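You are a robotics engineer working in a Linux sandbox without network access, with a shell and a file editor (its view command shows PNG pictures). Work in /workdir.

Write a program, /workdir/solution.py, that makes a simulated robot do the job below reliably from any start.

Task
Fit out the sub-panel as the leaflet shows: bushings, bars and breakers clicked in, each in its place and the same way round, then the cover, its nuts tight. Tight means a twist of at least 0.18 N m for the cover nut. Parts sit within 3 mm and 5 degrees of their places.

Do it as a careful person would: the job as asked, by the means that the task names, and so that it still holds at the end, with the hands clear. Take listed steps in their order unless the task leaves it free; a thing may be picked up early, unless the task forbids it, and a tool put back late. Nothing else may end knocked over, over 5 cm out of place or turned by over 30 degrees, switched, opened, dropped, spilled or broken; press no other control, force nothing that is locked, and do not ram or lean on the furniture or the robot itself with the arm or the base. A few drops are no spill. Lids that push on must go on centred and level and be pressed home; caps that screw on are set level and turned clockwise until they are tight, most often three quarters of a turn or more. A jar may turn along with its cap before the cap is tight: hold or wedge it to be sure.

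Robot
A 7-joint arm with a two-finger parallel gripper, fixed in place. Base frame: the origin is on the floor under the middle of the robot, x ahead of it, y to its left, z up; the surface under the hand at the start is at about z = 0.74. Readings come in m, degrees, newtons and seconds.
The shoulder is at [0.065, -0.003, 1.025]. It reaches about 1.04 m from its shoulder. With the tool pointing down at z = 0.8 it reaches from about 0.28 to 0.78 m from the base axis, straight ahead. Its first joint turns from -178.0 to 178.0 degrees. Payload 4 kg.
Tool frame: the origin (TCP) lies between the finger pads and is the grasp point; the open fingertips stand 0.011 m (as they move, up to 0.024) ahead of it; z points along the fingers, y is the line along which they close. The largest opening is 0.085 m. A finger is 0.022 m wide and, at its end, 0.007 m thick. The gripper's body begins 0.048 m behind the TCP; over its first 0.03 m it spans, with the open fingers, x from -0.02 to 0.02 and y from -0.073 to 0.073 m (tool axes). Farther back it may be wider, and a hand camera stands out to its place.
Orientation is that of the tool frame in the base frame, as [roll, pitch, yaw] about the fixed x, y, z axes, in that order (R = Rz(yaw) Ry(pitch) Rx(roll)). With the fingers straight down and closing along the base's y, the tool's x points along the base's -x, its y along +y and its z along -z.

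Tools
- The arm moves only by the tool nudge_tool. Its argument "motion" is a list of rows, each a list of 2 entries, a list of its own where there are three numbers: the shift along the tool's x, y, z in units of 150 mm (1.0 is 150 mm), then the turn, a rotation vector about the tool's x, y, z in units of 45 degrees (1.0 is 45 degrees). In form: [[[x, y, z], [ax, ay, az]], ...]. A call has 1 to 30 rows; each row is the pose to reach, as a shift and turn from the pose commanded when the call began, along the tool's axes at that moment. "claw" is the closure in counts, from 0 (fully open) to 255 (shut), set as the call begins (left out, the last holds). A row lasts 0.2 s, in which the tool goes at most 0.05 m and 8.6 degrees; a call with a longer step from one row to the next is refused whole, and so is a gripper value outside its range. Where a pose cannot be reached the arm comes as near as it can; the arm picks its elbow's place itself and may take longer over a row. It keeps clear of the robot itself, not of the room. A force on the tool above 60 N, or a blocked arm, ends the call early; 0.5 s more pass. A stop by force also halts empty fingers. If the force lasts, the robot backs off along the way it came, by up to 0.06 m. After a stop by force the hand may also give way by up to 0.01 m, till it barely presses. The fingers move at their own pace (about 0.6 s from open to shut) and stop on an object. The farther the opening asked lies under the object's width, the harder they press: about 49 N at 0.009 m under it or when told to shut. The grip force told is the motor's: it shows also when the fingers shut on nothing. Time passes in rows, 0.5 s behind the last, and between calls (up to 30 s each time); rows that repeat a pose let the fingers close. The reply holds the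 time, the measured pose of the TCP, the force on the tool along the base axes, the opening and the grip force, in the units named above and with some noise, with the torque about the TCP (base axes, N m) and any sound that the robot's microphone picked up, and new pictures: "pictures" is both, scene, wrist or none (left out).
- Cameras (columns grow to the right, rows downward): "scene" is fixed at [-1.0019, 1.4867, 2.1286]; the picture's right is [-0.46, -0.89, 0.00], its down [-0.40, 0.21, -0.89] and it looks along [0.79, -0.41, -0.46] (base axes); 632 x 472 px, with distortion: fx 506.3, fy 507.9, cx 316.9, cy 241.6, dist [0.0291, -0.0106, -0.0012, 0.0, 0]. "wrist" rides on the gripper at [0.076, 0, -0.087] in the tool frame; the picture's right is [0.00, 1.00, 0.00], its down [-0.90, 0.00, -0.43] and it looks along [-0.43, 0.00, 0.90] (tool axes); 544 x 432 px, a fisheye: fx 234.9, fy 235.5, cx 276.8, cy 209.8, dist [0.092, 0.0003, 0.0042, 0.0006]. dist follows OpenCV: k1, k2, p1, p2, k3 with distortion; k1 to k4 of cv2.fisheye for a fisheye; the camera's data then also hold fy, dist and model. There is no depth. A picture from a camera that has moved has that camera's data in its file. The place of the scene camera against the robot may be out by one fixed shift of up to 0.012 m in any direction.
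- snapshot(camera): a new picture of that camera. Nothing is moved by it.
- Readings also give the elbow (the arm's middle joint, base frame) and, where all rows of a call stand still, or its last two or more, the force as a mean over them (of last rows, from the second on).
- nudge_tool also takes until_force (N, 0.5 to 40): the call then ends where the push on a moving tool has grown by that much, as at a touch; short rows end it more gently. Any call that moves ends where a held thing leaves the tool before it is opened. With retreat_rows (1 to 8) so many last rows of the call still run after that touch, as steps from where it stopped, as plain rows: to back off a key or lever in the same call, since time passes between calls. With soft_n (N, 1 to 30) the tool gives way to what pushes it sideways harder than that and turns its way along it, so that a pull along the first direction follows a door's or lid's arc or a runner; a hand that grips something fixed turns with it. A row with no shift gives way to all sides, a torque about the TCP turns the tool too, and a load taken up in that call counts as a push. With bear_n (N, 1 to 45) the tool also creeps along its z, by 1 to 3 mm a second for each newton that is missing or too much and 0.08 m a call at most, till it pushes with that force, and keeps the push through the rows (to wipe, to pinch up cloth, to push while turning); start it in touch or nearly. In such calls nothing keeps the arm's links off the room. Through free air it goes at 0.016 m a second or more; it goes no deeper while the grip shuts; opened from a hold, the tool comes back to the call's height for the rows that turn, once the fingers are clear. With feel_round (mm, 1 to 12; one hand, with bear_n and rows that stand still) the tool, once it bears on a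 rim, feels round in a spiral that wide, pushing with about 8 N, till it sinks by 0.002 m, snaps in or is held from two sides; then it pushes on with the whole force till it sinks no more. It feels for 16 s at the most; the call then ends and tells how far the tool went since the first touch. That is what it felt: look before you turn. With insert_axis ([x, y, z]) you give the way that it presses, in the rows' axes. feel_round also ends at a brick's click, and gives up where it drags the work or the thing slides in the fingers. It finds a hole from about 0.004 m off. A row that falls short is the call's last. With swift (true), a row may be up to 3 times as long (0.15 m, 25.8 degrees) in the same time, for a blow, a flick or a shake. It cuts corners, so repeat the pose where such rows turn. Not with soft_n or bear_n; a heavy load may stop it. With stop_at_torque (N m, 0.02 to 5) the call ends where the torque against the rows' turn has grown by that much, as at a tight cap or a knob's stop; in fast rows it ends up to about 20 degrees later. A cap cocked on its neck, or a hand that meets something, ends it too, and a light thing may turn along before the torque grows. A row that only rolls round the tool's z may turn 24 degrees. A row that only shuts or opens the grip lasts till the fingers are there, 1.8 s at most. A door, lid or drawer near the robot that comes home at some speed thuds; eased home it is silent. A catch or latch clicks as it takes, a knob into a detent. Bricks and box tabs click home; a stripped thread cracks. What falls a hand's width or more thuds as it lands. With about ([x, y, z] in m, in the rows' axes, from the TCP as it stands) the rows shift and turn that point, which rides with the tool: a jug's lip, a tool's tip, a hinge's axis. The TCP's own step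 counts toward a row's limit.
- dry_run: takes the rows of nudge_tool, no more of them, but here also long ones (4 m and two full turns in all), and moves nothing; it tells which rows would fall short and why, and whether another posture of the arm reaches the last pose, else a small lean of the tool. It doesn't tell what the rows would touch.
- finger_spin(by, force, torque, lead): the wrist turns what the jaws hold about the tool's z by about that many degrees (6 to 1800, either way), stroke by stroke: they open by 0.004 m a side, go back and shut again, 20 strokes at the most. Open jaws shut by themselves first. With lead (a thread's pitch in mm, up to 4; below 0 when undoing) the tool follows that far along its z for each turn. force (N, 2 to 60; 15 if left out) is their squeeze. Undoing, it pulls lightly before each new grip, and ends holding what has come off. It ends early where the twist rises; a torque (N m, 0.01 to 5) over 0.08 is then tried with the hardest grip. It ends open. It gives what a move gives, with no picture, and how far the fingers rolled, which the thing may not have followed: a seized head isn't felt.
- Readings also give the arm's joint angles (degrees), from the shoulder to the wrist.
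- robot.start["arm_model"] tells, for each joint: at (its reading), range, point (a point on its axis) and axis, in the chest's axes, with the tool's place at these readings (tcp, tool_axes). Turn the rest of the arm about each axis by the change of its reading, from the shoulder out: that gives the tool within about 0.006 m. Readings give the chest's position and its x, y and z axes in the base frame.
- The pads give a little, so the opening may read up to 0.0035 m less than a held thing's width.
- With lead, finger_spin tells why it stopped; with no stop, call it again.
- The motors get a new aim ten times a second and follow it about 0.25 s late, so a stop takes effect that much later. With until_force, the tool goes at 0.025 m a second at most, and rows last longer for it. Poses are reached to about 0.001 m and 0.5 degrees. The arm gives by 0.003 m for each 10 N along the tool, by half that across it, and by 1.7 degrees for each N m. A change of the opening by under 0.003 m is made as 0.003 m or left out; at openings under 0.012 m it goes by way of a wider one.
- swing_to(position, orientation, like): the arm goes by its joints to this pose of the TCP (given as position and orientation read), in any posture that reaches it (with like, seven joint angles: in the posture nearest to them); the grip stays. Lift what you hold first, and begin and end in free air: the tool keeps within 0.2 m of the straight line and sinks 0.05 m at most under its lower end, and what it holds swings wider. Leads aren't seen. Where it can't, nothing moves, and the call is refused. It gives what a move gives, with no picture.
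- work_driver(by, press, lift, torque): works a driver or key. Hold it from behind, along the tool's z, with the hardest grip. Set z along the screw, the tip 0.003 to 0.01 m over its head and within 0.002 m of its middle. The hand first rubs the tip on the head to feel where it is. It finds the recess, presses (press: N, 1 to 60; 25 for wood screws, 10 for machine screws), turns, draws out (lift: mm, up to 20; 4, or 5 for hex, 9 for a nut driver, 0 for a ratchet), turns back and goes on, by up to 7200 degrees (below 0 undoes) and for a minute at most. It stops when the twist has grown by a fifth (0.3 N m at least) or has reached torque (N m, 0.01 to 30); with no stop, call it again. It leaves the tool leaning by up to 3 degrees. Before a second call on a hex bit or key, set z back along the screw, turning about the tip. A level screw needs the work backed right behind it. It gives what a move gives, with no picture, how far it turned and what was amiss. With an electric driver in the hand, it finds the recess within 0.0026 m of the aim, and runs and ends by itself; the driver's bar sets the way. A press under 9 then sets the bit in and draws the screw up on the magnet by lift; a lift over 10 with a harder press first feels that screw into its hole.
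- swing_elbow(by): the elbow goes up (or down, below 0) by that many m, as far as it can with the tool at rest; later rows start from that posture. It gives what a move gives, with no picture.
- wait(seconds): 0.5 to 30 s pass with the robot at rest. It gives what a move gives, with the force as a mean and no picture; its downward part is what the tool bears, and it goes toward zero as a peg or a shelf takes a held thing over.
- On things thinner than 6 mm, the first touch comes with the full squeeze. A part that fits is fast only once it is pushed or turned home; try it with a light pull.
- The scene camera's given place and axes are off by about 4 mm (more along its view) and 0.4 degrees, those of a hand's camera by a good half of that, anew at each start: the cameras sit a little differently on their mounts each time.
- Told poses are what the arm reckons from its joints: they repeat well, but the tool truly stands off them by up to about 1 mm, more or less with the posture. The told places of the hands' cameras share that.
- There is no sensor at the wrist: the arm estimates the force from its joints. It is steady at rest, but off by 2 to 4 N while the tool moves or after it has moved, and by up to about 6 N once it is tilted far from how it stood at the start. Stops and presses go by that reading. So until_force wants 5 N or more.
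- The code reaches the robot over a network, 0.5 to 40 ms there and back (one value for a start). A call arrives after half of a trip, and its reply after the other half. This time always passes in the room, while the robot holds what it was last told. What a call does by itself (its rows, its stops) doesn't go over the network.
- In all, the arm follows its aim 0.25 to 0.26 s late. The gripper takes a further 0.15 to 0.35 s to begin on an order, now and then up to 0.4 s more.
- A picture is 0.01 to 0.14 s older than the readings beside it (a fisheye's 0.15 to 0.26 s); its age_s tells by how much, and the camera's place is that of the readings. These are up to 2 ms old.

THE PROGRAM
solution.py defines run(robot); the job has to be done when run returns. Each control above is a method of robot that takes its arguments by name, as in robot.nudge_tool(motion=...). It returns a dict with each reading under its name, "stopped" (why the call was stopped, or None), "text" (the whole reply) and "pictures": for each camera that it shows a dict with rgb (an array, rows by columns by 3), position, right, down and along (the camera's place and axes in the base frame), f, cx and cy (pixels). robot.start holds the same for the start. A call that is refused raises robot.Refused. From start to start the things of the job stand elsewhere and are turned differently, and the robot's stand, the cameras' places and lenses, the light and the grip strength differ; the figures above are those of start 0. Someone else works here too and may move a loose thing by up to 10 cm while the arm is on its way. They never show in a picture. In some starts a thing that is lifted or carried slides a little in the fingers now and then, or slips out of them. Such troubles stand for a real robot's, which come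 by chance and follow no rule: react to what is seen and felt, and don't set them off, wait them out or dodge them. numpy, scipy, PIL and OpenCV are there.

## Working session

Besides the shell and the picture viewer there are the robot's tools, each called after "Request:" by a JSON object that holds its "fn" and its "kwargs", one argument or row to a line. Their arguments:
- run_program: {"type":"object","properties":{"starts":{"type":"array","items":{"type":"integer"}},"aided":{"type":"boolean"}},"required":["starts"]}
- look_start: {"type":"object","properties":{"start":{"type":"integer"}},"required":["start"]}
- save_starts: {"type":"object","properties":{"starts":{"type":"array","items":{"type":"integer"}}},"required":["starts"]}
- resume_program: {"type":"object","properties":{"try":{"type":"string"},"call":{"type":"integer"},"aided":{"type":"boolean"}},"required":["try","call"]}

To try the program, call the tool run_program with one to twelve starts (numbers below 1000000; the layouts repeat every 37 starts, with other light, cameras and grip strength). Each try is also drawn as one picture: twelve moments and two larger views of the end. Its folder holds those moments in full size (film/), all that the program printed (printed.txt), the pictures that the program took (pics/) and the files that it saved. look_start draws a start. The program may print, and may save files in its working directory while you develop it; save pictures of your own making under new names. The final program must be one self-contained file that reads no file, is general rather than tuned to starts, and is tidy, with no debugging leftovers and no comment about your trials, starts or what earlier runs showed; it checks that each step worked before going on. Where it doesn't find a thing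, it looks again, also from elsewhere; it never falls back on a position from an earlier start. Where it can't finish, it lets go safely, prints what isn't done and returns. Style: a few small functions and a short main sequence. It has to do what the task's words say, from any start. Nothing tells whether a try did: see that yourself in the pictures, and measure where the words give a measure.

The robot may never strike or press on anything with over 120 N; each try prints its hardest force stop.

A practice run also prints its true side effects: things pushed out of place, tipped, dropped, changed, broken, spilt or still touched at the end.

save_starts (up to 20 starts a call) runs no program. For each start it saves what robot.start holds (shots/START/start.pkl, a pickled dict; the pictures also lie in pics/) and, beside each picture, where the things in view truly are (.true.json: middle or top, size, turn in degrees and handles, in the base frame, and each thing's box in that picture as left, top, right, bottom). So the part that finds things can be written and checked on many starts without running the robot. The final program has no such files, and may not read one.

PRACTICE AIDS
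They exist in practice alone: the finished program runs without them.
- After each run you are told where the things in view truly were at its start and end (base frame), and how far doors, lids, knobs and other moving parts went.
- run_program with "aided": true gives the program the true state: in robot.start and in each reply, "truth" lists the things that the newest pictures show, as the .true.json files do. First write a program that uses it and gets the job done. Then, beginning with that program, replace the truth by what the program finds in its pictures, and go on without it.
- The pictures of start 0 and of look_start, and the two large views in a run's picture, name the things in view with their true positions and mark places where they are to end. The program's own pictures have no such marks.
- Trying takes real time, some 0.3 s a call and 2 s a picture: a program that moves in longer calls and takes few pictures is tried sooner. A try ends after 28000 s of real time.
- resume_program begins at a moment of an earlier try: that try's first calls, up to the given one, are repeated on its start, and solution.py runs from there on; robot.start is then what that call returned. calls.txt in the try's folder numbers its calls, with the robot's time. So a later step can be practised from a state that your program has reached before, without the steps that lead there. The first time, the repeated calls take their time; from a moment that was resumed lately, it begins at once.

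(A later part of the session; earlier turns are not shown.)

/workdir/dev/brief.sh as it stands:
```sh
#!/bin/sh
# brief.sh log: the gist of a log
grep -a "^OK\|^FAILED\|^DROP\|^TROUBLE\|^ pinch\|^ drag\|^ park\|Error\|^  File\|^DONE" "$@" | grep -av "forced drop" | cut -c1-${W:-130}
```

View /workdir/tmp/a.png

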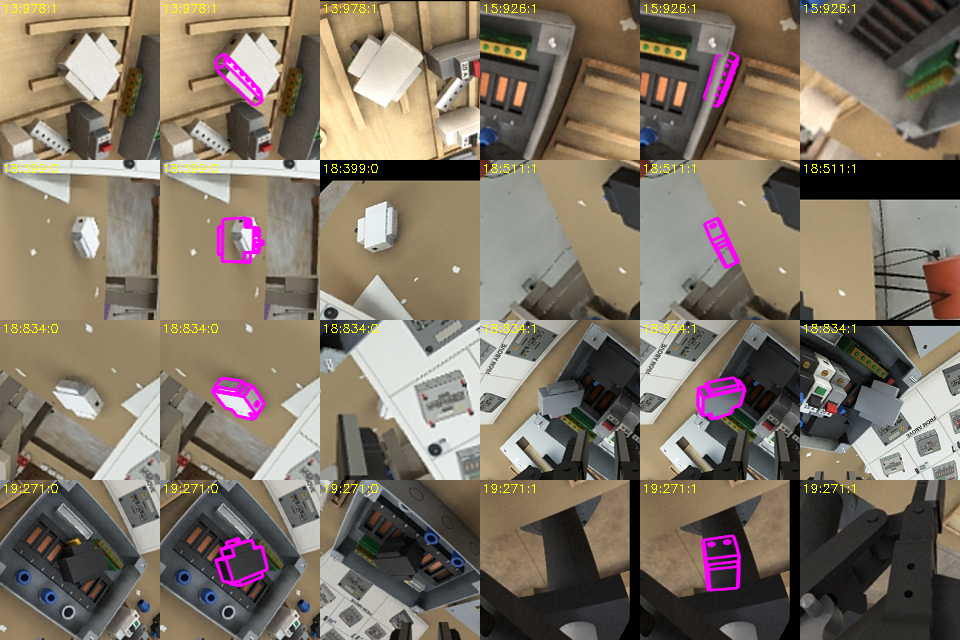

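Request:
{"fn": "run_program", "kwargs": {
  "starts": [37,38,39,40,41,42,43,44,45,46,47,48]
}}

```text
start 37: the program ran to its end; ended at 2398 s after 1171 calls; force stops 1, the hardest at 60 N; side effects: none; picture: runs/023_start37/film.png
truly, at the start (base frame, m): sub-panel can middle [0.47, 0.509, 0.781], turned -40.0 degrees; panel cover middle [0.158, 0.751, 0.766], turned -13.0 degrees; double breaker middle [0.609, 0.251, 0.787], turned -45.0 degrees; lighting breaker middle [0.7, 0.311, 0.787], turned -45.0 degrees; cover nut middle [0.069, 0.642, 0.753], turned -45.0 degrees; arc fault breaker middle [0.626, 0.385, 0.787], turned -45.0 degrees; outlet breaker middle [0.774, 0.238, 0.787], turned -45.0 degrees; lighting breaker middle [0.555, 0.305, 0.787], turned -45.0 degrees; cable bushing middle [0.634, 0.092, 0.759], turned 156.0 degrees; outlet breaker middle [0.761, 0.082, 0.752], turned -132.0 degrees; arc fault breaker middle [0.791, 0.366, 0.752], turned -48.0 degrees; ground bar middle [0.62, 0.158, 0.752], turned -66.0 degrees; neutral bar middle [0.684, 0.209, 0.752], turned -71.0 degrees; cable bushing middle [0.709, 0.112, 0.756], turned -68.0 degrees; cable bushing middle [0.556, 0.168, 0.764], turned -45.0 degrees; cover nut middle [0.154, 0.557, 0.753], turned -45.0 degrees
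truly, at the end (base frame, m): sub-panel can middle [0.47, 0.508, 0.781], turned -41.0 degrees; panel cover middle [0.47, 0.508, 0.821], turned -40.0 degrees; double breaker middle [0.412, 0.558, 0.793], turned -41.0 degrees; lighting breaker middle [0.441, 0.533, 0.793], turned -41.0 degrees; cover nut middle [0.327, 0.508, 0.819], turned -116.0 degrees; arc fault breaker middle [0.46, 0.517, 0.793], turned -41.0 degrees; outlet breaker middle [0.479, 0.5, 0.793], turned -41.0 degrees; lighting breaker middle [0.499, 0.484, 0.793], turned -41.0 degrees; outlet breaker middle [0.518, 0.467, 0.793], turned -41.0 degrees; arc fault breaker middle [0.537, 0.451, 0.793], turned -41.0 degrees; cover nut middle [0.612, 0.509, 0.819], turned -108.0 degrees; cover nut middle [0.491, 0.367, 0.819], turned 62.0 degrees; cover nut middle [0.448, 0.649, 0.819], turned -138.0 degrees; sub-panel leaflet middle [0.633, 0.785, 0.873], turned -57.0 degrees; breaker board middle [0.632, 0.244, 0.748], turned -45.0 degrees

start 38: the program ran to its end; ended at 2577 s after 1178 calls; force stops 0; side effects: none; picture: runs/023_start38/film.png
truly, at the start (base frame, m): sub-panel can middle [0.608, 0.07, 0.781], turned -80.0 degrees; panel cover middle [0.557, 0.466, 0.769], turned 32.0 degrees; double breaker middle [0.508, -0.203, 0.787], turned -90.0 degrees; lighting breaker middle [0.618, -0.299, 0.787], turned -137.0 degrees; cover nut middle [0.395, 0.459, 0.753], turned -80.0 degrees; arc fault breaker middle [0.615, -0.121, 0.787], turned -90.0 degrees; outlet breaker middle [0.635, -0.395, 0.756], turned -90.0 degrees; lighting breaker middle [0.508, -0.127, 0.787], turned -90.0 degrees; cable bushing middle [0.412, -0.305, 0.764], turned -90.0 degrees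; outlet breaker middle [0.615, -0.173, 0.787], turned -90.0 degrees; arc fault breaker middle [0.71, -0.231, 0.756], turned 0.0 degrees; ground bar middle [0.48, -0.303, 0.756], turned -90.0 degrees; neutral bar middle [0.436, -0.238, 0.752], turned 67.0 degrees; cable bushing middle [0.529, -0.394, 0.753], turned 130.0 degrees; cable bushing middle [0.388, -0.251, 0.759], turned -8.0 degrees; cover nut middle [0.412, 0.352, 0.753], turned -135.0 degrees
truly, at the end (base frame, m): sub-panel can middle [0.608, 0.07, 0.781], turned -80.0 degrees; panel cover middle [0.608, 0.07, 0.821], turned -80.0 degrees; double breaker middle [0.595, 0.145, 0.793], turned -80.0 degrees; lighting breaker middle [0.615, 0.033, 0.793], turned -80.0 degrees; cover nut middle [0.719, -0.02, 0.819], turned 146.0 degrees; arc fault breaker middle [0.606, 0.083, 0.793], turned -80.0 degrees; outlet breaker middle [0.619, 0.008, 0.793], turned -80.0 degrees; lighting breaker middle [0.602, 0.108, 0.793], turned -80.0 degrees; outlet breaker middle [0.61, 0.058, 0.793], turned -80.0 degrees; arc fault breaker middle [0.624, -0.017, 0.793], turned -80.0 degrees; cover nut middle [0.535, -0.052, 0.819], turned -53.0 degrees; cover nut middle [0.681, 0.193, 0.819], turned 172.0 degrees; cover nut middle [0.498, 0.16, 0.819], turned -12.0 degrees; sub-panel leaflet middle [0.883, 0.127, 0.873], turned -98.0 degrees; breaker board middle [0.52, -0.225, 0.748], turned -90.0 degrees

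start 39: the program ran to its end; ended at 2439 s after 1175 calls; force stops 0; side effects: none; picture: runs/023_start39/film.png
truly, at the start (base frame, m): sub-panel can middle [0.488, 0.521, 0.781], turned -47.0 degrees; panel cover middle [0.195, 0.745, 0.767], turned 30.0 degrees; double breaker middle [0.609, 0.251, 0.787], turned -45.0 degrees; lighting breaker middle [0.803, 0.358, 0.752], turned -134.0 degrees; cover nut middle [0.069, 0.642, 0.753], turned -45.0 degrees; arc fault breaker middle [0.626, 0.385, 0.787], turned -45.0 degrees; outlet breaker middle [0.774, 0.238, 0.787], turned -45.0 degrees; lighting breaker middle [0.555, 0.305, 0.787], turned -45.0 degrees; cable bushing middle [0.613, 0.111, 0.764], turned -45.0 degrees; outlet breaker middle [0.832, 0.174, 0.752], turned -9.0 degrees; arc fault breaker middle [0.737, 0.275, 0.787], turned -45.0 degrees; ground bar middle [0.66, 0.161, 0.756], turned -45.0 degrees; neutral bar middle [0.711, 0.191, 0.752], turned 6.0 degrees; cable bushing middle [0.5, 0.224, 0.764], turned -45.0 degrees; cable bushing middle [0.556, 0.168, 0.764], turned -45.0 degrees; cover nut middle [-0.006, 0.686, 0.747], turned -64.0 degrees
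truly, at the end (base frame, m): sub-panel can middle [0.488, 0.522, 0.781], turned -47.0 degrees; panel cover middle [0.489, 0.521, 0.821], turned -47.0 degrees; double breaker middle [0.436, 0.578, 0.793], turned -47.0 degrees; lighting breaker middle [0.514, 0.494, 0.793], turned -47.0 degrees; cover nut middle [0.482, 0.664, 0.819], turned -86.0 degrees; arc fault breaker middle [0.479, 0.531, 0.793], turned -47.0 degrees; outlet breaker middle [0.496, 0.513, 0.793], turned -47.0 degrees; lighting breaker middle [0.462, 0.55, 0.793], turned -47.0 degrees; outlet breaker middle [0.531, 0.476, 0.793], turned -47.0 degrees; arc fault breaker middle [0.549, 0.457, 0.793], turned -47.0 degrees; cover nut middle [0.494, 0.38, 0.819], turned -167.0 degrees; cover nut middle [0.346, 0.537, 0.819], turned -137.0 degrees; cover nut middle [0.629, 0.507, 0.819], turned 132.0 degrees; sub-panel leaflet middle [0.668, 0.765, 0.873], turned -38.0 degrees; breaker board middle [0.632, 0.244, 0.748], turned -45.0 degrees

start 40: the program ran to its end; ended at 2560 s after 1268 calls; force stops 0; side effects: sub nut0 is still touched; picture: runs/023_start40/film.png
truly, at the start (base frame, m): sub-panel can middle [0.52, 0.47, 0.781], turned -38.0 degrees; panel cover middle [0.226, 0.709, 0.767], turned -146.0 degrees; double breaker middle [0.644, 0.216, 0.787], turned -45.0 degrees; lighting breaker middle [0.77, 0.37, 0.756], turned 22.0 degrees; cover nut middle [0.057, 0.636, 0.75], turned 150.0 degrees; arc fault breaker middle [0.662, 0.349, 0.787], turned -45.0 degrees; outlet breaker middle [0.8, 0.109, 0.78], turned -35.0 degrees; lighting breaker middle [0.59, 0.269, 0.787], turned -45.0 degrees; outlet breaker middle [0.699, 0.313, 0.787], turned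 -45.0 degrees; arc fault breaker middle [0.865, 0.308, 0.752], turned -171.0 degrees; ground bar middle [0.695, 0.125, 0.756], turned -45.0 degrees; cable bushing middle [0.535, 0.189, 0.764], turned -45.0 degrees; cover nut middle [0.189, 0.519, 0.753], turned -46.0 degrees; cover nut middle [0.147, 0.562, 0.753], turned -46.0 degrees; cover nut middle [0.233, 0.457, 0.753], turned -108.0 degrees; panel cover board middle [0.252, 0.622, 0.749], turned -46.0 degrees
truly, at the end (base frame, m): sub-panel can middle [0.455, 0.42, 0.781], turned -57.0 degrees; panel cover middle [0.455, 0.42, 0.821], turned -57.0 degrees; double breaker middle [0.413, 0.484, 0.793], turned -57.0 degrees; lighting breaker middle [0.476, 0.389, 0.793], turned -57.0 degrees; cover nut middle [0.592, 0.381, 0.819], turned 29.0 degrees; arc fault breaker middle [0.448, 0.431, 0.793], turned -57.0 degrees; outlet breaker middle [0.489, 0.367, 0.793], turned -57.0 degrees; lighting breaker middle [0.434, 0.452, 0.793], turned -57.0 degrees; outlet breaker middle [0.462, 0.41, 0.793], turned -57.0 degrees; arc fault breaker middle [0.503, 0.346, 0.793], turned -57.0 degrees; cover nut middle [0.474, 0.562, 0.819], turned -122.0 degrees; cover nut middle [0.436, 0.279, 0.819], turned 30.0 degrees; cover nut middle [0.318, 0.46, 0.819], turned 163.0 degrees; breaker board middle [0.668, 0.208, 0.748], turned -45.0 degrees; sub-panel leaflet middle [0.725, 0.684, 0.873], turned -51.0 degrees; panel cover board middle [0.252, 0.622, 0.749], turned -46.0 degrees
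Stopped: stopped in row 3: the arm was blocked; the commanded pose is now the measured one. Not done: nut.

start 41: the program ran to its end; ended at 2333 s after 1133 calls; force stops 0; side effects: none; picture: runs/023_start41/film.png
truly, at the start (base frame, m): sub-panel can middle [0.516, 0.479, 0.781], turned -49.0 degrees; panel cover middle [0.252, 0.723, 0.769], turned -17.0 degrees; double breaker middle [0.644, 0.216, 0.787], turned -45.0 degrees; cover nut middle [0.105, 0.607, 0.753], turned -45.0 degrees; arc fault breaker middle [0.662, 0.349, 0.787], turned -45.0 degrees; outlet breaker middle [0.809, 0.202, 0.787], turned -45.0 degrees; lighting breaker middle [0.521, 0.218, 0.786], turned 142.0 degrees; cable bushing middle [0.613, 0.084, 0.759], turned 121.0 degrees; outlet breaker middle [0.919, 0.169, 0.752], turned -68.0 degrees; arc fault breaker middle [0.772, 0.239, 0.787], turned -45.0 degrees; ground bar middle [0.695, 0.125, 0.756], turned -45.0 degrees; cable bushing middle [0.763, 0.069, 0.753], turned -77.0 degrees; cable bushing middle [0.592, 0.132, 0.764], turned -45.0 degrees; cover nut middle [0.19, 0.522, 0.753], turned -45.0 degrees; cover nut middle [0.136, 0.55, 0.754], turned 141.0 degrees; cover nut middle [0.039, 0.648, 0.747], turned -72.0 degrees
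truly, at the end (base frame, m): sub-panel can middle [0.514, 0.479, 0.781], turned -49.0 degrees; panel cover middle [0.513, 0.479, 0.821], turned -49.0 degrees; double breaker middle [0.464, 0.537, 0.793], turned -49.0 degrees; lighting breaker middle [0.539, 0.45, 0.793], turned -49.0 degrees; cover nut middle [0.373, 0.5, 0.819], turned 25.0 degrees; arc fault breaker middle [0.506, 0.489, 0.793], turned -49.0 degrees; outlet breaker middle [0.522, 0.469, 0.793], turned -49.0 degrees; lighting breaker middle [0.489, 0.508, 0.793], turned -50.0 degrees; outlet breaker middle [0.556, 0.431, 0.793], turned -49.0 degrees; arc fault breaker middle [0.572, 0.412, 0.793], turned -49.0 degrees; cover nut middle [0.514, 0.337, 0.819], turned 9.0 degrees; cover nut middle [0.514, 0.622, 0.819], turned -27.0 degrees; cover nut middle [0.655, 0.458, 0.819], turned -77.0 degrees; sub-panel leaflet middle [0.711, 0.717, 0.873], turned -43.0 degrees; breaker board middle [0.668, 0.209, 0.748], turned -45.0 degrees

start 42: the program ran to its end; ended at 2151 s after 1006 calls; force stops 0; side effects: none; picture: runs/023_start42/film.png
truly, at the start (base frame, m): sub-panel can middle [0.451, 0.463, 0.781], turned -43.0 degrees; panel cover middle [0.201, 0.697, 0.769], turned 156.0 degrees; double breaker middle [0.573, 0.216, 0.787], turned -45.0 degrees; lighting breaker middle [0.665, 0.276, 0.787], turned -45.0 degrees; cover nut middle [0.029, 0.606, 0.753], turned -39.0 degrees; arc fault breaker middle [0.591, 0.349, 0.787], turned -45.0 degrees; outlet breaker middle [0.793, 0.173, 0.78], turned 129.0 degrees; lighting breaker middle [0.52, 0.27, 0.787], turned -45.0 degrees; cable bushing middle [0.55, 0.094, 0.759], turned 109.0 degrees; outlet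 breaker middle [0.628, 0.313, 0.787], turned -45.0 degrees; arc fault breaker middle [0.776, 0.325, 0.752], turned 37.0 degrees; ground bar middle [0.617, 0.111, 0.752], turned -54.0 degrees; neutral bar middle [0.663, 0.164, 0.756], turned -45.0 degrees; cable bushing middle [0.433, 0.186, 0.76], turned -140.0 degrees; cable bushing middle [0.53, 0.16, 0.759], turned 73.0 degrees; cover nut middle [0.122, 0.531, 0.753], turned -39.0 degrees
truly, at the end (base frame, m): sub-panel can middle [0.451, 0.461, 0.781], turned -43.0 degrees; panel cover middle [0.45, 0.461, 0.821], turned -42.0 degrees; double breaker middle [0.395, 0.513, 0.793], turned -43.0 degrees; lighting breaker middle [0.479, 0.436, 0.793], turned -43.0 degrees; cover nut middle [0.435, 0.603, 0.819], turned -129.0 degrees; arc fault breaker middle [0.442, 0.47, 0.793], turned -43.0 degrees; outlet breaker middle [0.498, 0.418, 0.793], turned -43.0 degrees; lighting breaker middle [0.423, 0.487, 0.793], turned -43.0 degrees; outlet breaker middle [0.461, 0.453, 0.793], turned -43.0 degrees; arc fault breaker middle [0.517, 0.401, 0.793], turned -43.0 degrees; cover nut middle [0.309, 0.466, 0.819], turned 21.0 degrees; cover nut middle [0.594, 0.457, 0.819], turned -133.0 degrees; cover nut middle [0.468, 0.32, 0.819], turned 136.0 degrees; sub-panel leaflet middle [0.622, 0.703, 0.873], turned -43.0 degrees; breaker board middle [0.598, 0.209, 0.748], turned -45.0 degrees

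start 43: the program ran to its end; ended at 2785 s after 1304 calls; force stops 0; side effects: none; picture: runs/023_start43/film.png
truly, at the start (base frame, m): sub-panel can middle [0.68, 0.117, 0.781], turned -90.0 degrees; panel cover middle [0.707, 0.444, 0.769], turned -14.0 degrees; double breaker middle [0.608, -0.153, 0.787], turned -90.0 degrees; lighting breaker middle [0.812, -0.208, 0.752], turned -33.0 degrees; cover nut middle [0.502, 0.569, 0.747], turned 45.0 degrees; arc fault breaker middle [0.715, -0.071, 0.787], turned -90.0 degrees; outlet breaker middle [0.633, -0.351, 0.752], turned 111.0 degrees; lighting breaker middle [0.608, -0.077, 0.787], turned -90.0 degrees; cable bushing middle [0.523, -0.22, 0.759], turned -146.0 degrees; outlet breaker middle [0.715, -0.123, 0.787], turned -90.0 degrees; arc fault breaker middle [0.515, -0.29, 0.786], turned 96.0 degrees; ground bar middle [0.58, -0.253, 0.756], turned -90.0 degrees; neutral bar middle [0.632, -0.268, 0.752], turned 127.0 degrees; cable bushing middle [0.537, -0.065, 0.76], turned -153.0 degrees; cable bushing middle [0.512, -0.175, 0.764], turned -90.0 degrees; cover nut middle [0.522, 0.37, 0.753], turned -90.0 degrees
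truly, at the end (base frame, m): sub-panel can middle [0.679, 0.117, 0.781], turned -90.0 degrees; panel cover middle [0.679, 0.117, 0.821], turned -90.0 degrees; double breaker middle [0.679, 0.193, 0.793], turned -90.0 degrees; lighting breaker middle [0.679, 0.079, 0.793], turned -91.0 degrees; cover nut middle [0.771, 0.009, 0.819], turned -56.0 degrees; arc fault breaker middle [0.678, 0.028, 0.793], turned -91.0 degrees; outlet breaker middle [0.678, 0.054, 0.793], turned -90.0 degrees; lighting breaker middle [0.679, 0.155, 0.793], turned -91.0 degrees; outlet breaker middle [0.679, 0.104, 0.793], turned -90.0 degrees; arc fault breaker middle [0.679, 0.13, 0.793], turned -90.0 degrees; cover nut middle [0.773, 0.224, 0.819], turned 83.0 degrees; cover nut middle [0.587, 0.226, 0.819], turned 98.0 degrees; cover nut middle [0.585, 0.01, 0.819], turned 160.0 degrees; breaker board middle [0.62, -0.175, 0.748], turned -90.0 degrees; sub-panel leaflet middle [1.003, 0.129, 0.873], turned -86.0 degrees

start 44: the program ran to its end; ended at 1335 s after 449 calls; force stops 0; side effects: sub bush1 on the floor; picture: runs/023_start44/film.png
truly, at the start (base frame, m): sub-panel can middle [0.59, 0.121, 0.781], turned -93.0 degrees; panel cover middle [0.578, 0.493, 0.769], turned 114.0 degrees; double breaker middle [0.508, -0.153, 0.787], turned -90.0 degrees; lighting breaker middle [0.615, -0.175, 0.787], turned -90.0 degrees; cover nut middle [0.42, 0.515, 0.753], turned -79.0 degrees; arc fault breaker middle [0.615, -0.071, 0.787], turned -90.0 degrees; outlet breaker middle [0.57, -0.346, 0.756], turned -90.0 degrees; lighting breaker middle [0.508, -0.077, 0.787], turned -90.0 degrees; cable bushing middle [0.701, -0.123, 0.753],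 turned -140.0 degrees; outlet breaker middle [0.615, -0.123, 0.787], turned -90.0 degrees; arc fault breaker middle [0.615, -0.227, 0.787], turned -90.0 degrees; ground bar middle [0.45, -0.257, 0.752], turned -138.0 degrees; neutral bar middle [0.535, -0.253, 0.756], turned -90.0 degrees; cable bushing middle [0.412, -0.095, 0.764], turned -90.0 degrees; cable bushing middle [0.388, -0.201, 0.76], turned -168.0 degrees; cover nut middle [0.444, 0.398, 0.753], turned -79.0 degrees
truly, at the end (base frame, m): sub-panel can middle [0.59, 0.121, 0.781], turned -93.0 degrees; panel cover middle [0.578, 0.493, 0.769], turned 114.0 degrees; double breaker middle [0.508, -0.153, 0.787], turned -90.0 degrees; lighting breaker middle [0.615, -0.175, 0.787], turned -90.0 degrees; cover nut middle [0.42, 0.515, 0.753], turned -79.0 degrees; arc fault breaker middle [0.615, -0.071, 0.787], turned -90.0 degrees; outlet breaker middle [0.57, -0.346, 0.756], turned -90.0 degrees; lighting breaker middle [0.508, -0.077, 0.787], turned -90.0 degrees; cable bushing middle [0.513, 0.125, 0.771], turned 87.0 degrees; outlet breaker middle [0.615, -0.123, 0.787], turned -90.0 degrees; arc fault breaker middle [0.615, -0.227, 0.787], turned -90.0 degrees; ground bar middle [0.45, -0.257, 0.752], turned -138.0 degrees; neutral bar middle [0.535, -0.253, 0.756], turned -90.0 degrees; cable bushing middle [0.516, 0.185, 0.771], turned 180.0 degrees; cover nut middle [0.444, 0.398, 0.753], turned -79.0 degrees; cover nut middle [0.432, 0.456, 0.753], turned -79.0 degrees
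Stopped: no bushing was found. Not done: bushing, ground bar, neutral bar, double breaker, lighting breaker, arc fault breaker, outlet breaker, lighting breaker, outlet breaker, arc fault breaker, cover, nut, nut, nut, nut.

start 45: the program ran to its end; ended at 518 s after 146 calls; force stops 0; side effects: none; picture: runs/023_start45/film.png
truly, at the start (base frame, m): sub-panel can middle [0.574, 0.119, 0.781], turned -99.0 degrees; panel cover middle [0.56, 0.521, 0.766], turned -153.0 degrees; double breaker middle [0.508, -0.153, 0.787], turned -90.0 degrees; lighting breaker middle [0.728, -0.2, 0.752], turned 173.0 degrees; cover nut middle [0.403, 0.505, 0.753], turned -90.0 degrees; arc fault breaker middle [0.615, -0.071, 0.787], turned -90.0 degrees; outlet breaker middle [0.576, -0.359, 0.752], turned 119.0 degrees; lighting breaker middle [0.406, -0.355, 0.752], turned 101.0 degrees; cable bushing middle [0.412, -0.255, 0.764], turned -90.0 degrees; outlet breaker middle [0.615, -0.123, 0.787], turned -90.0 degrees; arc fault breaker middle [0.615, -0.227, 0.787], turned -90.0 degrees; ground bar middle [0.471, -0.227, 0.752], turned -57.0 degrees; neutral bar middle [0.535, -0.253, 0.756], turned -90.0 degrees; cable bushing middle [0.434, -0.128, 0.759], turned 154.0 degrees; cable bushing middle [0.412, -0.175, 0.764], turned -90.0 degrees; cover nut middle [0.403, 0.385, 0.753], turned -90.0 degrees
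truly, at the end (base frame, m): sub-panel can middle [0.574, 0.119, 0.781], turned -99.0 degrees; panel cover middle [0.56, 0.521, 0.766], turned -153.0 degrees; double breaker middle [0.508, -0.153, 0.787], turned -90.0 degrees; lighting breaker middle [0.728, -0.2, 0.752], turned 173.0 degrees; cover nut middle [0.403, 0.505, 0.753], turned -90.0 degrees; arc fault breaker middle [0.615, -0.071, 0.787], turned -90.0 degrees; outlet breaker middle [0.576, -0.359, 0.752], turned 119.0 degrees; lighting breaker middle [0.406, -0.355, 0.752], turned 101.0 degrees; cable bushing middle [0.412, -0.255, 0.764], turned -90.0 degrees; outlet breaker middle [0.615, -0.123, 0.787], turned -90.0 degrees; arc fault breaker middle [0.615, -0.227, 0.787], turned -90.0 degrees; ground bar middle [0.471, -0.227, 0.752], turned -57.0 degrees; neutral bar middle [0.535, -0.253, 0.756], turned -90.0 degrees; cable bushing middle [0.434, -0.128, 0.759], turned 154.0 degrees; cable bushing middle [0.412, -0.175, 0.764], turned -90.0 degrees; cover nut middle [0.403, 0.385, 0.753], turned -90.0 degrees
Stopped: the cover board was not found. Not done: bushing, bushing, bushing, ground bar, neutral bar, double breaker, lighting breaker, arc fault breaker, outlet breaker, lighting breaker, outlet breaker, arc fault breaker, cover, nut, nut, nut, nut.

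start 46: the program ran to its end; ended at 2395 s after 1157 calls; force stops 0; side effects: none; picture: runs/023_start46/film.png
truly, at the start (base frame, m): sub-panel can middle [0.451, 0.47, 0.781], turned 44.0 degrees; panel cover middle [0.23, 0.678, 0.769], turned -20.0 degrees; double breaker middle [0.573, 0.216, 0.787], turned -45.0 degrees; lighting breaker middle [0.665, 0.276, 0.787], turned -45.0 degrees; cover nut middle [-0.018, 0.641, 0.747], turned -149.0 degrees; arc fault breaker middle [0.591, 0.349, 0.787], turned -45.0 degrees; outlet breaker middle [0.738, 0.202, 0.787], turned -45.0 degrees; lighting breaker middle [0.52, 0.269, 0.787], turned -45.0 degrees; cable bushing middle [0.555, 0.101, 0.759], turned 28.0 degrees; outlet breaker middle [0.628, 0.313, 0.787], turned -45.0 degrees; arc fault breaker middle [0.701, 0.239, 0.787], turned -45.0 degrees; ground bar middle [0.632, 0.115, 0.752], turned -48.0 degrees; neutral bar middle [0.663, 0.164, 0.756], turned -45.0 degrees; cable bushing middle [0.435, 0.183, 0.76], turned -142.0 degrees; cable bushing middle [0.783, 0.313, 0.753], turned 143.0 degrees; cover nut middle [0.032, 0.605, 0.753], turned -156.0 degrees
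truly, at the end (base frame, m): sub-panel can middle [0.451, 0.469, 0.781], turned 44.0 degrees; panel cover middle [0.452, 0.469, 0.821], turned 44.0 degrees; double breaker middle [0.396, 0.417, 0.793], turned 44.0 degrees; lighting breaker middle [0.424, 0.443, 0.793], turned 44.0 degrees; cover nut middle [0.594, 0.477, 0.819], turned -95.0 degrees; arc fault breaker middle [0.442, 0.461, 0.793], turned 44.0 degrees; outlet breaker middle [0.497, 0.513, 0.793], turned 44.0 degrees; lighting breaker middle [0.479, 0.496, 0.793], turned 44.0 degrees; outlet breaker middle [0.461, 0.478, 0.793], turned 44.0 degrees; arc fault breaker middle [0.515, 0.531, 0.793], turned 44.0 degrees; cover nut middle [0.438, 0.328, 0.819], turned 109.0 degrees; cover nut middle [0.309, 0.462, 0.819], turned -122.0 degrees; cover nut middle [0.465, 0.611, 0.819], turned -53.0 degrees; sub-panel leaflet middle [0.614, 0.737, 0.873], turned -58.0 degrees; panel cover board middle [0.18, 0.612, 0.749], turned -43.0 degrees

start 47: the program ran to its end; ended at 2161 s after 1033 calls; force stops 0; side effects: none; picture: runs/023_start47/film.png
truly, at the start (base frame, m): sub-panel can middle [0.438, 0.467, 0.781], turned -52.0 degrees; panel cover middle [0.196, 0.644, 0.769], turned -48.0 degrees; double breaker middle [0.573, 0.216, 0.787], turned -45.0 degrees; lighting breaker middle [0.665, 0.276, 0.787], turned -45.0 degrees; cover nut middle [0.005, 0.615, 0.753], turned -116.0 degrees; arc fault breaker middle [0.591, 0.349, 0.787], turned -45.0 degrees; outlet breaker middle [0.765, 0.133, 0.756], turned -45.0 degrees; lighting breaker middle [0.52, 0.27, 0.787], turned -45.0 degrees; cable bushing middle [0.618, 0.064, 0.76], turned -128.0 degrees;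 outlet breaker middle [0.628, 0.313, 0.787], turned -45.0 degrees; arc fault breaker middle [0.777, 0.302, 0.752], turned 41.0 degrees; ground bar middle [0.624, 0.125, 0.756], turned -45.0 degrees; cable bushing middle [0.493, 0.166, 0.759], turned 47.0 degrees; cable bushing middle [0.534, 0.099, 0.759], turned -79.0 degrees; cover nut middle [0.104, 0.519, 0.753], turned -48.0 degrees; cover nut middle [0.063, 0.563, 0.753], turned -48.0 degrees
truly, at the end (base frame, m): sub-panel can middle [0.439, 0.467, 0.781], turned -52.0 degrees; panel cover middle [0.438, 0.467, 0.821], turned -52.0 degrees; double breaker middle [0.392, 0.528, 0.793], turned -52.0 degrees; lighting breaker middle [0.415, 0.498, 0.793], turned -53.0 degrees; cover nut middle [0.299, 0.496, 0.819], turned 145.0 degrees; arc fault breaker middle [0.431, 0.478, 0.793], turned -52.0 degrees; outlet breaker middle [0.478, 0.417, 0.793], turned -52.0 degrees; lighting breaker middle [0.462, 0.437, 0.793], turned -52.0 degrees; outlet breaker middle [0.447, 0.457, 0.793], turned -52.0 degrees; arc fault breaker middle [0.493, 0.397, 0.793], turned -52.0 degrees; cover nut middle [0.431, 0.325, 0.819], turned -176.0 degrees; cover nut middle [0.446, 0.61, 0.819], turned 10.0 degrees; cover nut middle [0.578, 0.439, 0.819], turned 14.0 degrees; sub-panel leaflet middle [0.616, 0.685, 0.873], turned -50.0 degrees; breaker board middle [0.597, 0.209, 0.748], turned -45.0 degrees

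start 48: the program ran to its end; ended at 2225 s after 1070 calls; force stops 0; side effects: none; picture: runs/023_start48/film.png
truly, at the start (base frame, m): sub-panel can middle [0.628, 0.033, 0.781], turned 93.0 degrees; panel cover middle [0.637, 0.353, 0.767], turned 92.0 degrees; double breaker middle [0.727, -0.296, 0.765], turned -68.0 degrees; lighting breaker middle [0.613, -0.27, 0.787], turned -90.0 degrees; cover nut middle [0.411, 0.437, 0.753], turned -90.0 degrees; arc fault breaker middle [0.614, -0.166, 0.787], turned -90.0 degrees; outlet breaker middle [0.464, -0.44, 0.756], turned -90.0 degrees; lighting breaker middle [0.506, -0.227, 0.787], turned -104.0 degrees; cable bushing middle [0.409, -0.348, 0.764], turned -91.0 degrees; outlet breaker middle [0.632, -0.442, 0.756], turned -92.0 degrees; arc fault breaker middle [0.612, -0.322, 0.787], turned -90.0 degrees; ground bar middle [0.477, -0.347, 0.756], turned -90.0 degrees; neutral bar middle [0.532, -0.347, 0.756], turned -90.0 degrees; cable bushing middle [0.445, -0.194, 0.759], turned -103.0 degrees; cable bushing middle [0.41, -0.268, 0.764], turned -91.0 degrees; cover nut middle [0.411, 0.317, 0.753], turned -90.0 degrees
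truly, at the end (base frame, m): sub-panel can middle [0.629, 0.033, 0.781], turned 93.0 degrees; panel cover middle [0.63, 0.033, 0.821], turned 92.0 degrees; double breaker middle [0.632, -0.043, 0.793], turned 93.0 degrees; lighting breaker middle [0.631, -0.005, 0.793], turned 92.0 degrees; cover nut middle [0.541, -0.079, 0.819], turned -64.0 degrees; arc fault breaker middle [0.625, 0.122, 0.793], turned 93.0 degrees; outlet breaker middle [0.628, 0.045, 0.793], turned 92.0 degrees; lighting breaker middle [0.627, 0.071, 0.793], turned 92.0 degrees; outlet breaker middle [0.626, 0.096, 0.793], turned 92.0 degrees; arc fault breaker middle [0.63, 0.02, 0.793], turned 92.0 degrees; cover nut middle [0.717, 0.145, 0.819], turned -129.0 degrees; cover nut middle [0.727, -0.071, 0.819], turned -106.0 degrees; cover nut middle [0.531, 0.137, 0.819], turned 135.0 degrees; panel cover board middle [0.528, 0.347, 0.749], turned -90.0 degrees; sub-panel leaflet middle [0.911, 0.037, 0.873], turned -97.0 degrees
```

```bash
cd /workdir; for s in 37 38 39 40 41 42 43 44 45 46 47 48; do echo "== $s"; W=100 dev/brief.sh runs/023_start$s/log.txt; done
```

```text
== 37
DONE call 1168 t 2395.0
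== 38
TROUBLE call 174: a part slipped out of the fingers 
 pinch 0.72 0.029999999329447746
TROUBLE call 560: a part slipped out of the fingers 
DONE call 1175 t 2573.2
== 39
TROUBLE call 375: a part slipped out of the fingers 
TROUBLE call 510: a part slipped out of the fingers 
DONE call 1171 t 2435.2
== 40
TROUBLE call 156: the neutral bar is not where it was 
TROUBLE call 312: a part slipped out of the fingers 
TROUBLE call 811: the nut is not on its stud 
TROUBLE call 1143: the nut is not on its stud 
TROUBLE call 1227: the nut is not on its stud 
TROUBLE call 1249: stopped in row 3: the arm was blocked; the commanded pose is now the measured one
TROUBLE call 1251: stopped in row 3: the arm was blocked; the commanded pose is now the measured one
TROUBLE call 1253: stopped in row 3: the arm was blocked; the commanded pose is now the measured one
TROUBLE call 1255: stopped in row 3: the arm was blocked; the commanded pose is now the measured one
TROUBLE call 1257: stopped in row 3: the arm was blocked; the commanded pose is now the measured one
TROUBLE call 1259: stopped in row 3: the arm was blocked; the commanded pose is now the measured one
TROUBLE call 1261: stopped in row 3: the arm was blocked; the commanded pose is now the measured one
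== 41
TROUBLE call 147: the bushing is not where it was 
 park arc fault breaker 0.92
 park outlet breaker 0.81
 park double breaker 0.37
DONE call 1130 t 2329.9
== 42
DONE call 1003 t 2147.7
== 43
TROUBLE call 414: a part slipped out of the fingers 
TROUBLE call 554: a part slipped out of the fingers 
TROUBLE call 581: a part slipped out of the fingers 
TROUBLE call 608: a part slipped out of the fingers 
TROUBLE call 967: the nut does not follow its thread 
DONE call 1301 t 2781.2
== 44
TROUBLE call 114: a part slipped out of the fingers 
TROUBLE call 226: no bushing was found 
TROUBLE call 265: no bushing was found 
TROUBLE call 300: no bushing was found 
TROUBLE call 336: no bushing was found 
TROUBLE call 373: no bushing was found 
TROUBLE call 408: no bushing was found 
TROUBLE call 446: no bushing was found 
== 45
TROUBLE call 46: the cover board was not found 
TROUBLE call 95: the cover board was not found 
TROUBLE call 143: the cover board was not found 
== 46
TROUBLE call 332: the neutral bar did not click in 
TROUBLE call 371: the neutral bar is not where it was 
DONE call 1154 t 2391.6
== 47
DONE call 1030 t 2157.4
== 48
DONE call 1067 t 2221.2
```

```bash
cd /workdir; grep -n "STEP" runs/023_start40/log.txt | tail -6; sed -n '/STEP 12/,$p' runs/023_start40/log.txt | grep -av "  turn\|   !" | cut -c1-170 | head -120
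```

```text
229:STEP 11 call 450 t 931.2
259:STEP 12 call 521 t 1060.3
273:STEP 13 call 559 t 1118.7
319:STEP 14 call 676 t 1375.0
392:STEP 15 call 861 t 1718.9
433:STEP 16 call 979 t 2001.6
STEP 12 call 521 t 1060.3
  found cover [225.35, 708.4, 767.14] lean 2.19 False share 0.6 gain 0.73
  inspected [ 0.4 -0.2  0.4] [ 0.2  0.1 -0.1]
 move cover call 526 t 1070.0 cost 2.03 True w 9.6 tilt 12.82 15.0 9.5 [497.51, 430.75, 845.66]
  hover 0.52 [-0.1 -0.7  0.6] [-0.2 -0.1  0.1]
  grip 9.9 9.6 [-0.2 -0.1 -0.1] [ 0.2  0.  -0. ]
  hold 0.36 0.52 [ 0.3 -0.4  1. ] [ 1.   0.1 -0.1]
  can 0.32 [ 0.1  0.  -0.1] [-0.4  0.1 -0.1]
  hold 0.53 0.54 [-0.1 -0.   0. ] [ 0.1 -0.1  0.1]
  can 0.31 [-0.1 -0.3 -0.1] [ 0. -0.  0.]
  aligned [ 0.1 -0.3 15.2] [ 0.1  0.  -0.1]
  entered [ 0.3 -0.   0.4] [ 0.3 -0.1 -0.2] [-1.16, -0.07, 0.16]
  pressed False [ 0.3 -0.2  0.3] [ 0.2 -0.  -0.1] [0.24, 0.17, -2.23]
  cover 0.62 [ 0.1 -0.4 -0.4] [ 0.2  0.2 -0.1]
STEP 13 call 559 t 1118.7
  found nut [232.8, 456.25, 753.38] lean 0.0 True share 0.49 gain 0.49
  inspected [ 0.8  0.  -0. ] [ 0.  0. -0.]
 move nut call 563 t 1128.1 cost 0.43 True w 26.0 tilt 0.0 0.0 9.5 [377.69, 462.57, 846.03]
  hover 0.52 [-0.2  0.3 -0. ] [0. 0. 0.]
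  grip 25.3 26.0 [ 0.2 -0.7  0.2] [-0.2 -0.1 -0.1]
  hold 0.59 0.67 [-1.4 -0.1  2.3] [-0.   0.7  0. ]
  can 0.55 [-0.2  0.4 -0.4] [0.3 0.2 0.1]
  hold 0.52 0.62 [-1.5 -0.1  1.7] [ 0.   0.6 -0. ]
  can 0.54 [ 0.2  0.1 -0.2] [0.2 0.1 0. ]
  aligned [ 0.2 -0.4 12.8] [ 0.2  0.2 -0. ]
  entered [-0.8  1.1  6.3] [ 0.1  0.3 -0. ] [-0.71, 2.17, 5.19]
  pressed False [-0.8  1.1  6.4] [ 0.2  0.4 -0. ] [-0.06, 4.15, 2.57]
  stroke 232 tilt 0.0 r 0.56 call 581
  can 0.55 [-0.2 -0.3  0.4] [-0.1  0.  -0.1]
  nut 0.67 [-0.11, 0.13, 4.45] 0.46
  nut 0.41 [-0.4, 0.3, 3.82] 0.39
  nut 0.49 [-0.41, 0.43, 2.72] 0.41
  nut 0.37 [-0.39, 0.15, 0.91] 0.32
  nut 0.39 [-0.47, 0.34, -0.84] 0.43
  nut 0.43 [-0.8, 0.63, -0.54] 0.37
  nut 0.46 [-0.48, 0.41, -0.87] 0.39
  nut 0.43 [-0.35, 0.27, -0.94] 0.38
  nut 0.44 [-0.43, 0.14, -0.73] 0.37
STEP 14 call 676 t 1375.0
  found nut [189.24, 518.33, 753.34] lean 0.0 True share 0.6 gain 0.44
  inspected [0.4 0.1 0.1] [-0.  0. -0.]
 move nut call 680 t 1381.9 cost 1.31 True w 26.0 tilt 15.0 15.0 9.5 [485.75, 609.62, 843.53]
  hover 0.47 [-0.4  0.3  0. ] [-0.  0.  0.]
  grip 25.3 26.0 [ 0.  -0.6 -0.2] [-0.2 -0.  -0.1]
  hold 0.6 0.59 [-0.4 -0.1  0.1] [ 0.   1.1 -0. ]
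  can 0.47 [-0.4 -0.1 -0.1] [-0.3 -0.2  0.1]
  hold 0.62 0.64 [-0.4 -0.2  0.1] [-0.  -0.2  0. ]
  can 0.45 [ 0.  -0.2 -0. ] [-0.1 -0.  -0. ]
  aligned [ 0.   0.1 14. ] [-0.   0.3 -0.2]
  entered [-0.4  0.4  5.8] [-0.   0.1 -0.2] [-3.58, -0.6, 5.38]
  pressed False [-0.5  0.4  5.8] [-0.   0.2 -0.2] [-2.91, 0.45, 3.07]
  stroke 112 tilt 15.0 r 0.75 call 701
  can 0.37 [ 0.3 -0.8 -0.3] [ 0.3  0.1 -0.3]
  nut 0.36 [-0.52, -0.5, 1.92] 0.27
  nut 0.29 [-1.43, 0.56, 4.92] 0.35
  nut 0.28 [-0.95, 1.06, 3.62] 0.24
  nut 0.31 [-1.46, 0.98, 1.29] 0.36
  nut 0.29 [-1.75, 0.84, -0.74] 0.36
  nut 0.21 [-1.33, 1.38, 0.47] 0.22
  nut 0.2 [-1.46, 1.8, 1.47] 0.22
  nut 0.2 [-1.44, 1.8, 1.39] 0.21
TROUBLE call 811: the nut is not on its stud 
  found nut [490.92, 610.03, 817.36] lean 5.22 False share 0.73 gain 0.6
  inspected [-0.   0.2 -3.8] [ 5.   0.3 -0.4]
  fallen nut [490.58, 609.3, 818.47] True [0.72, 0.27, 0.57, 1.0]
  found nut [490.56, 609.29, 818.49] lean 1.57 False share 0.7 gain 0.56
  inspected [-0.4 -1.6  1.1] [  -5.5    4.  -113.3]
 move nut call 828 t 1664.7 cost 6.59 False w 26.0 tilt 13.43 15.0 9.5 [424.23, 288.0, 771.53]
  hover 0.6 [ 0.4 -0.5 -0. ] [-0.  0. -0.]
  grip 25.9 26.0 [-0.3  0.2 -0. ] [0.2 0.2 0.1]
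  pull [-3.3, 1.4, 1.1] stopped in row 18: the force on the tool changed by as much as was asked; the commanded pose now lies on the row's line, as far along as the tool 
  stroke 120 tilt 15.0 r 0.75 call 838
  can 0.39 [ 0.3  0.1 -0.1] [-0.  -0.   0.2]
  nut 0.42 [-0.88, 0.52, -1.52] 0.37
  nut 0.32 [-1.31, 0.61, -0.55] 0.39
  nut 0.21 [-1.24, 1.37, 0.57] 0.21
  nut 0.25 [-1.3, 1.58, 0.93] 0.24
STEP 15 call 861 t 1718.9
  fallen nut [147.23, 561.11, 752.47] True [0.57, 0.3, 0.46, 1.0]
  found nut [147.3, 561.13, 753.04] lean 0.0 True share 0.58 gain 0.45
  inspected [1.2 0.5 1.3] [  4.8  -4.8 -12.7]
 move nut call 871 t 1739.3 cost 0.0 True w 26.0 tilt 0.0 0.0 9.5 [548.25, 329.56, 840.84]
  hover 0.5 [ 0.1  0.6 -0. ] [-0.  0. -0.]
  grip 25.6 26.0 [-0.3 -0.8 -0.3] [ 0.1  0.1 -0.1]
  hold 0.4 0.43 [-0.6  0.2  0.9] [-0.   1.7  0. ]
  can 0.43 [-1.1  0.9  0.6] [-0.1 -0.2  0.2]
  hold 0.28 0.34 [-0.5  0.4  0.7] [-0.  3.  0.]
  can 0.42 [-0.1 -0.2  0.1] [ 0. -0. -0.]
  aligned [ 0.2  0.  14.2] [-0.2 -0.1  0. ]
  entered [0.8 0.6 5.5] [-0.4 -0.2  0. ] [-2.34, 1.23, 5.31]
  pressed False [0.7 0.6 5.5] [-0.2 -0.   0. ] [-1.21, 2.92, 2.82]
  stroke 232 tilt 0.0 r 0.59 call 892
  can 0.52 [0.9 0.5 0.1] [ 0.2 -0.1 -0. ]
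  nut 0.44 [0.45, 0.25, 5.31] 0.19
  nut 0.21 [0.19, -0.05, 4.75] 0.24
  nut 0.23 [-0.18, 0.08, 2.69] 0.26
  nut 0.24 [0.03, -0.11, 1.07] 0.26
  nut 0.25 [-0.08, -0.11, 0.05] 0.26
  nut 0.23 [0.35, 0.04, -0.53] 0.17
  nut 0.22 [0.47, -0.34, -0.73] 0.14
  nut 0.23 [0.3, -0.09, -0.52] 0.19
STEP 16 call 979 t 2001.6
  fallen nut [57.19, 635.58, 749.86] True [0.64, 0.29, 0.5, 1.0]
  found nut [57.2, 635.58, 749.87] lean 30.22 False share 0.62 gain 0.5
  inspected [ 2.1 -1.2  2.7] [-9.8 -9.1  1.8]
 move nut call 989 t 2021.2 cost 7.48 False w 26.0 tilt 16.85 15.0 9.5 [200.58, 576.03, 777.53]
  hover 0.61 [-0.1  0.  -0. ] [-0. -0. -0.]
  grip 25.3 26.0 [0.  0.7 0.3] [ 0.2 -0.2  0.1]
  hold 0.26 0.35 [-1.1  0.3  2.8] [0.  3.9 0. ]
  put [ 0.3 -0.2 -0.9] [-0.1  0.2 -0.1] [-2.4, 1.2, 0.3]
  found nut [205.32, 577.53, 753.43] lean 0.0 True share 0.55 gain 0.37
  inspected [-0.9 -0.3  0.9] [ 0.1 -0.2  0.1]
 move nut call 1007 t 2060.3 cost 1.31 True w 26.0 tilt 15.0 15.0 9.5 [656.36, 477.65, 843.53]
  hover 0.46 [-0.6  0.6 -0. ] [0. 0. 0.]
  grip 25.6 26.0 [-0.  -0.4  0.6] [-0.  -0.   0.2]
  hold 0.54 0.57 [-0.6 -0.2  0.8] [-0.   0.4  0. ]
  can 0.56 [-0.6 -0.4  0.4] [-0.1  0.2 -0.2]
  hold 0.41 0.45 [-0.3 -0.1  0.1] [ 0.   0.7 -0. ]
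  can 0.51 [0.1 0.1 0.1] [ 0.  0. -0.]
  aligned [-0.1 -0.5 14.1] [ 0.1 -0.  -0.2]
```

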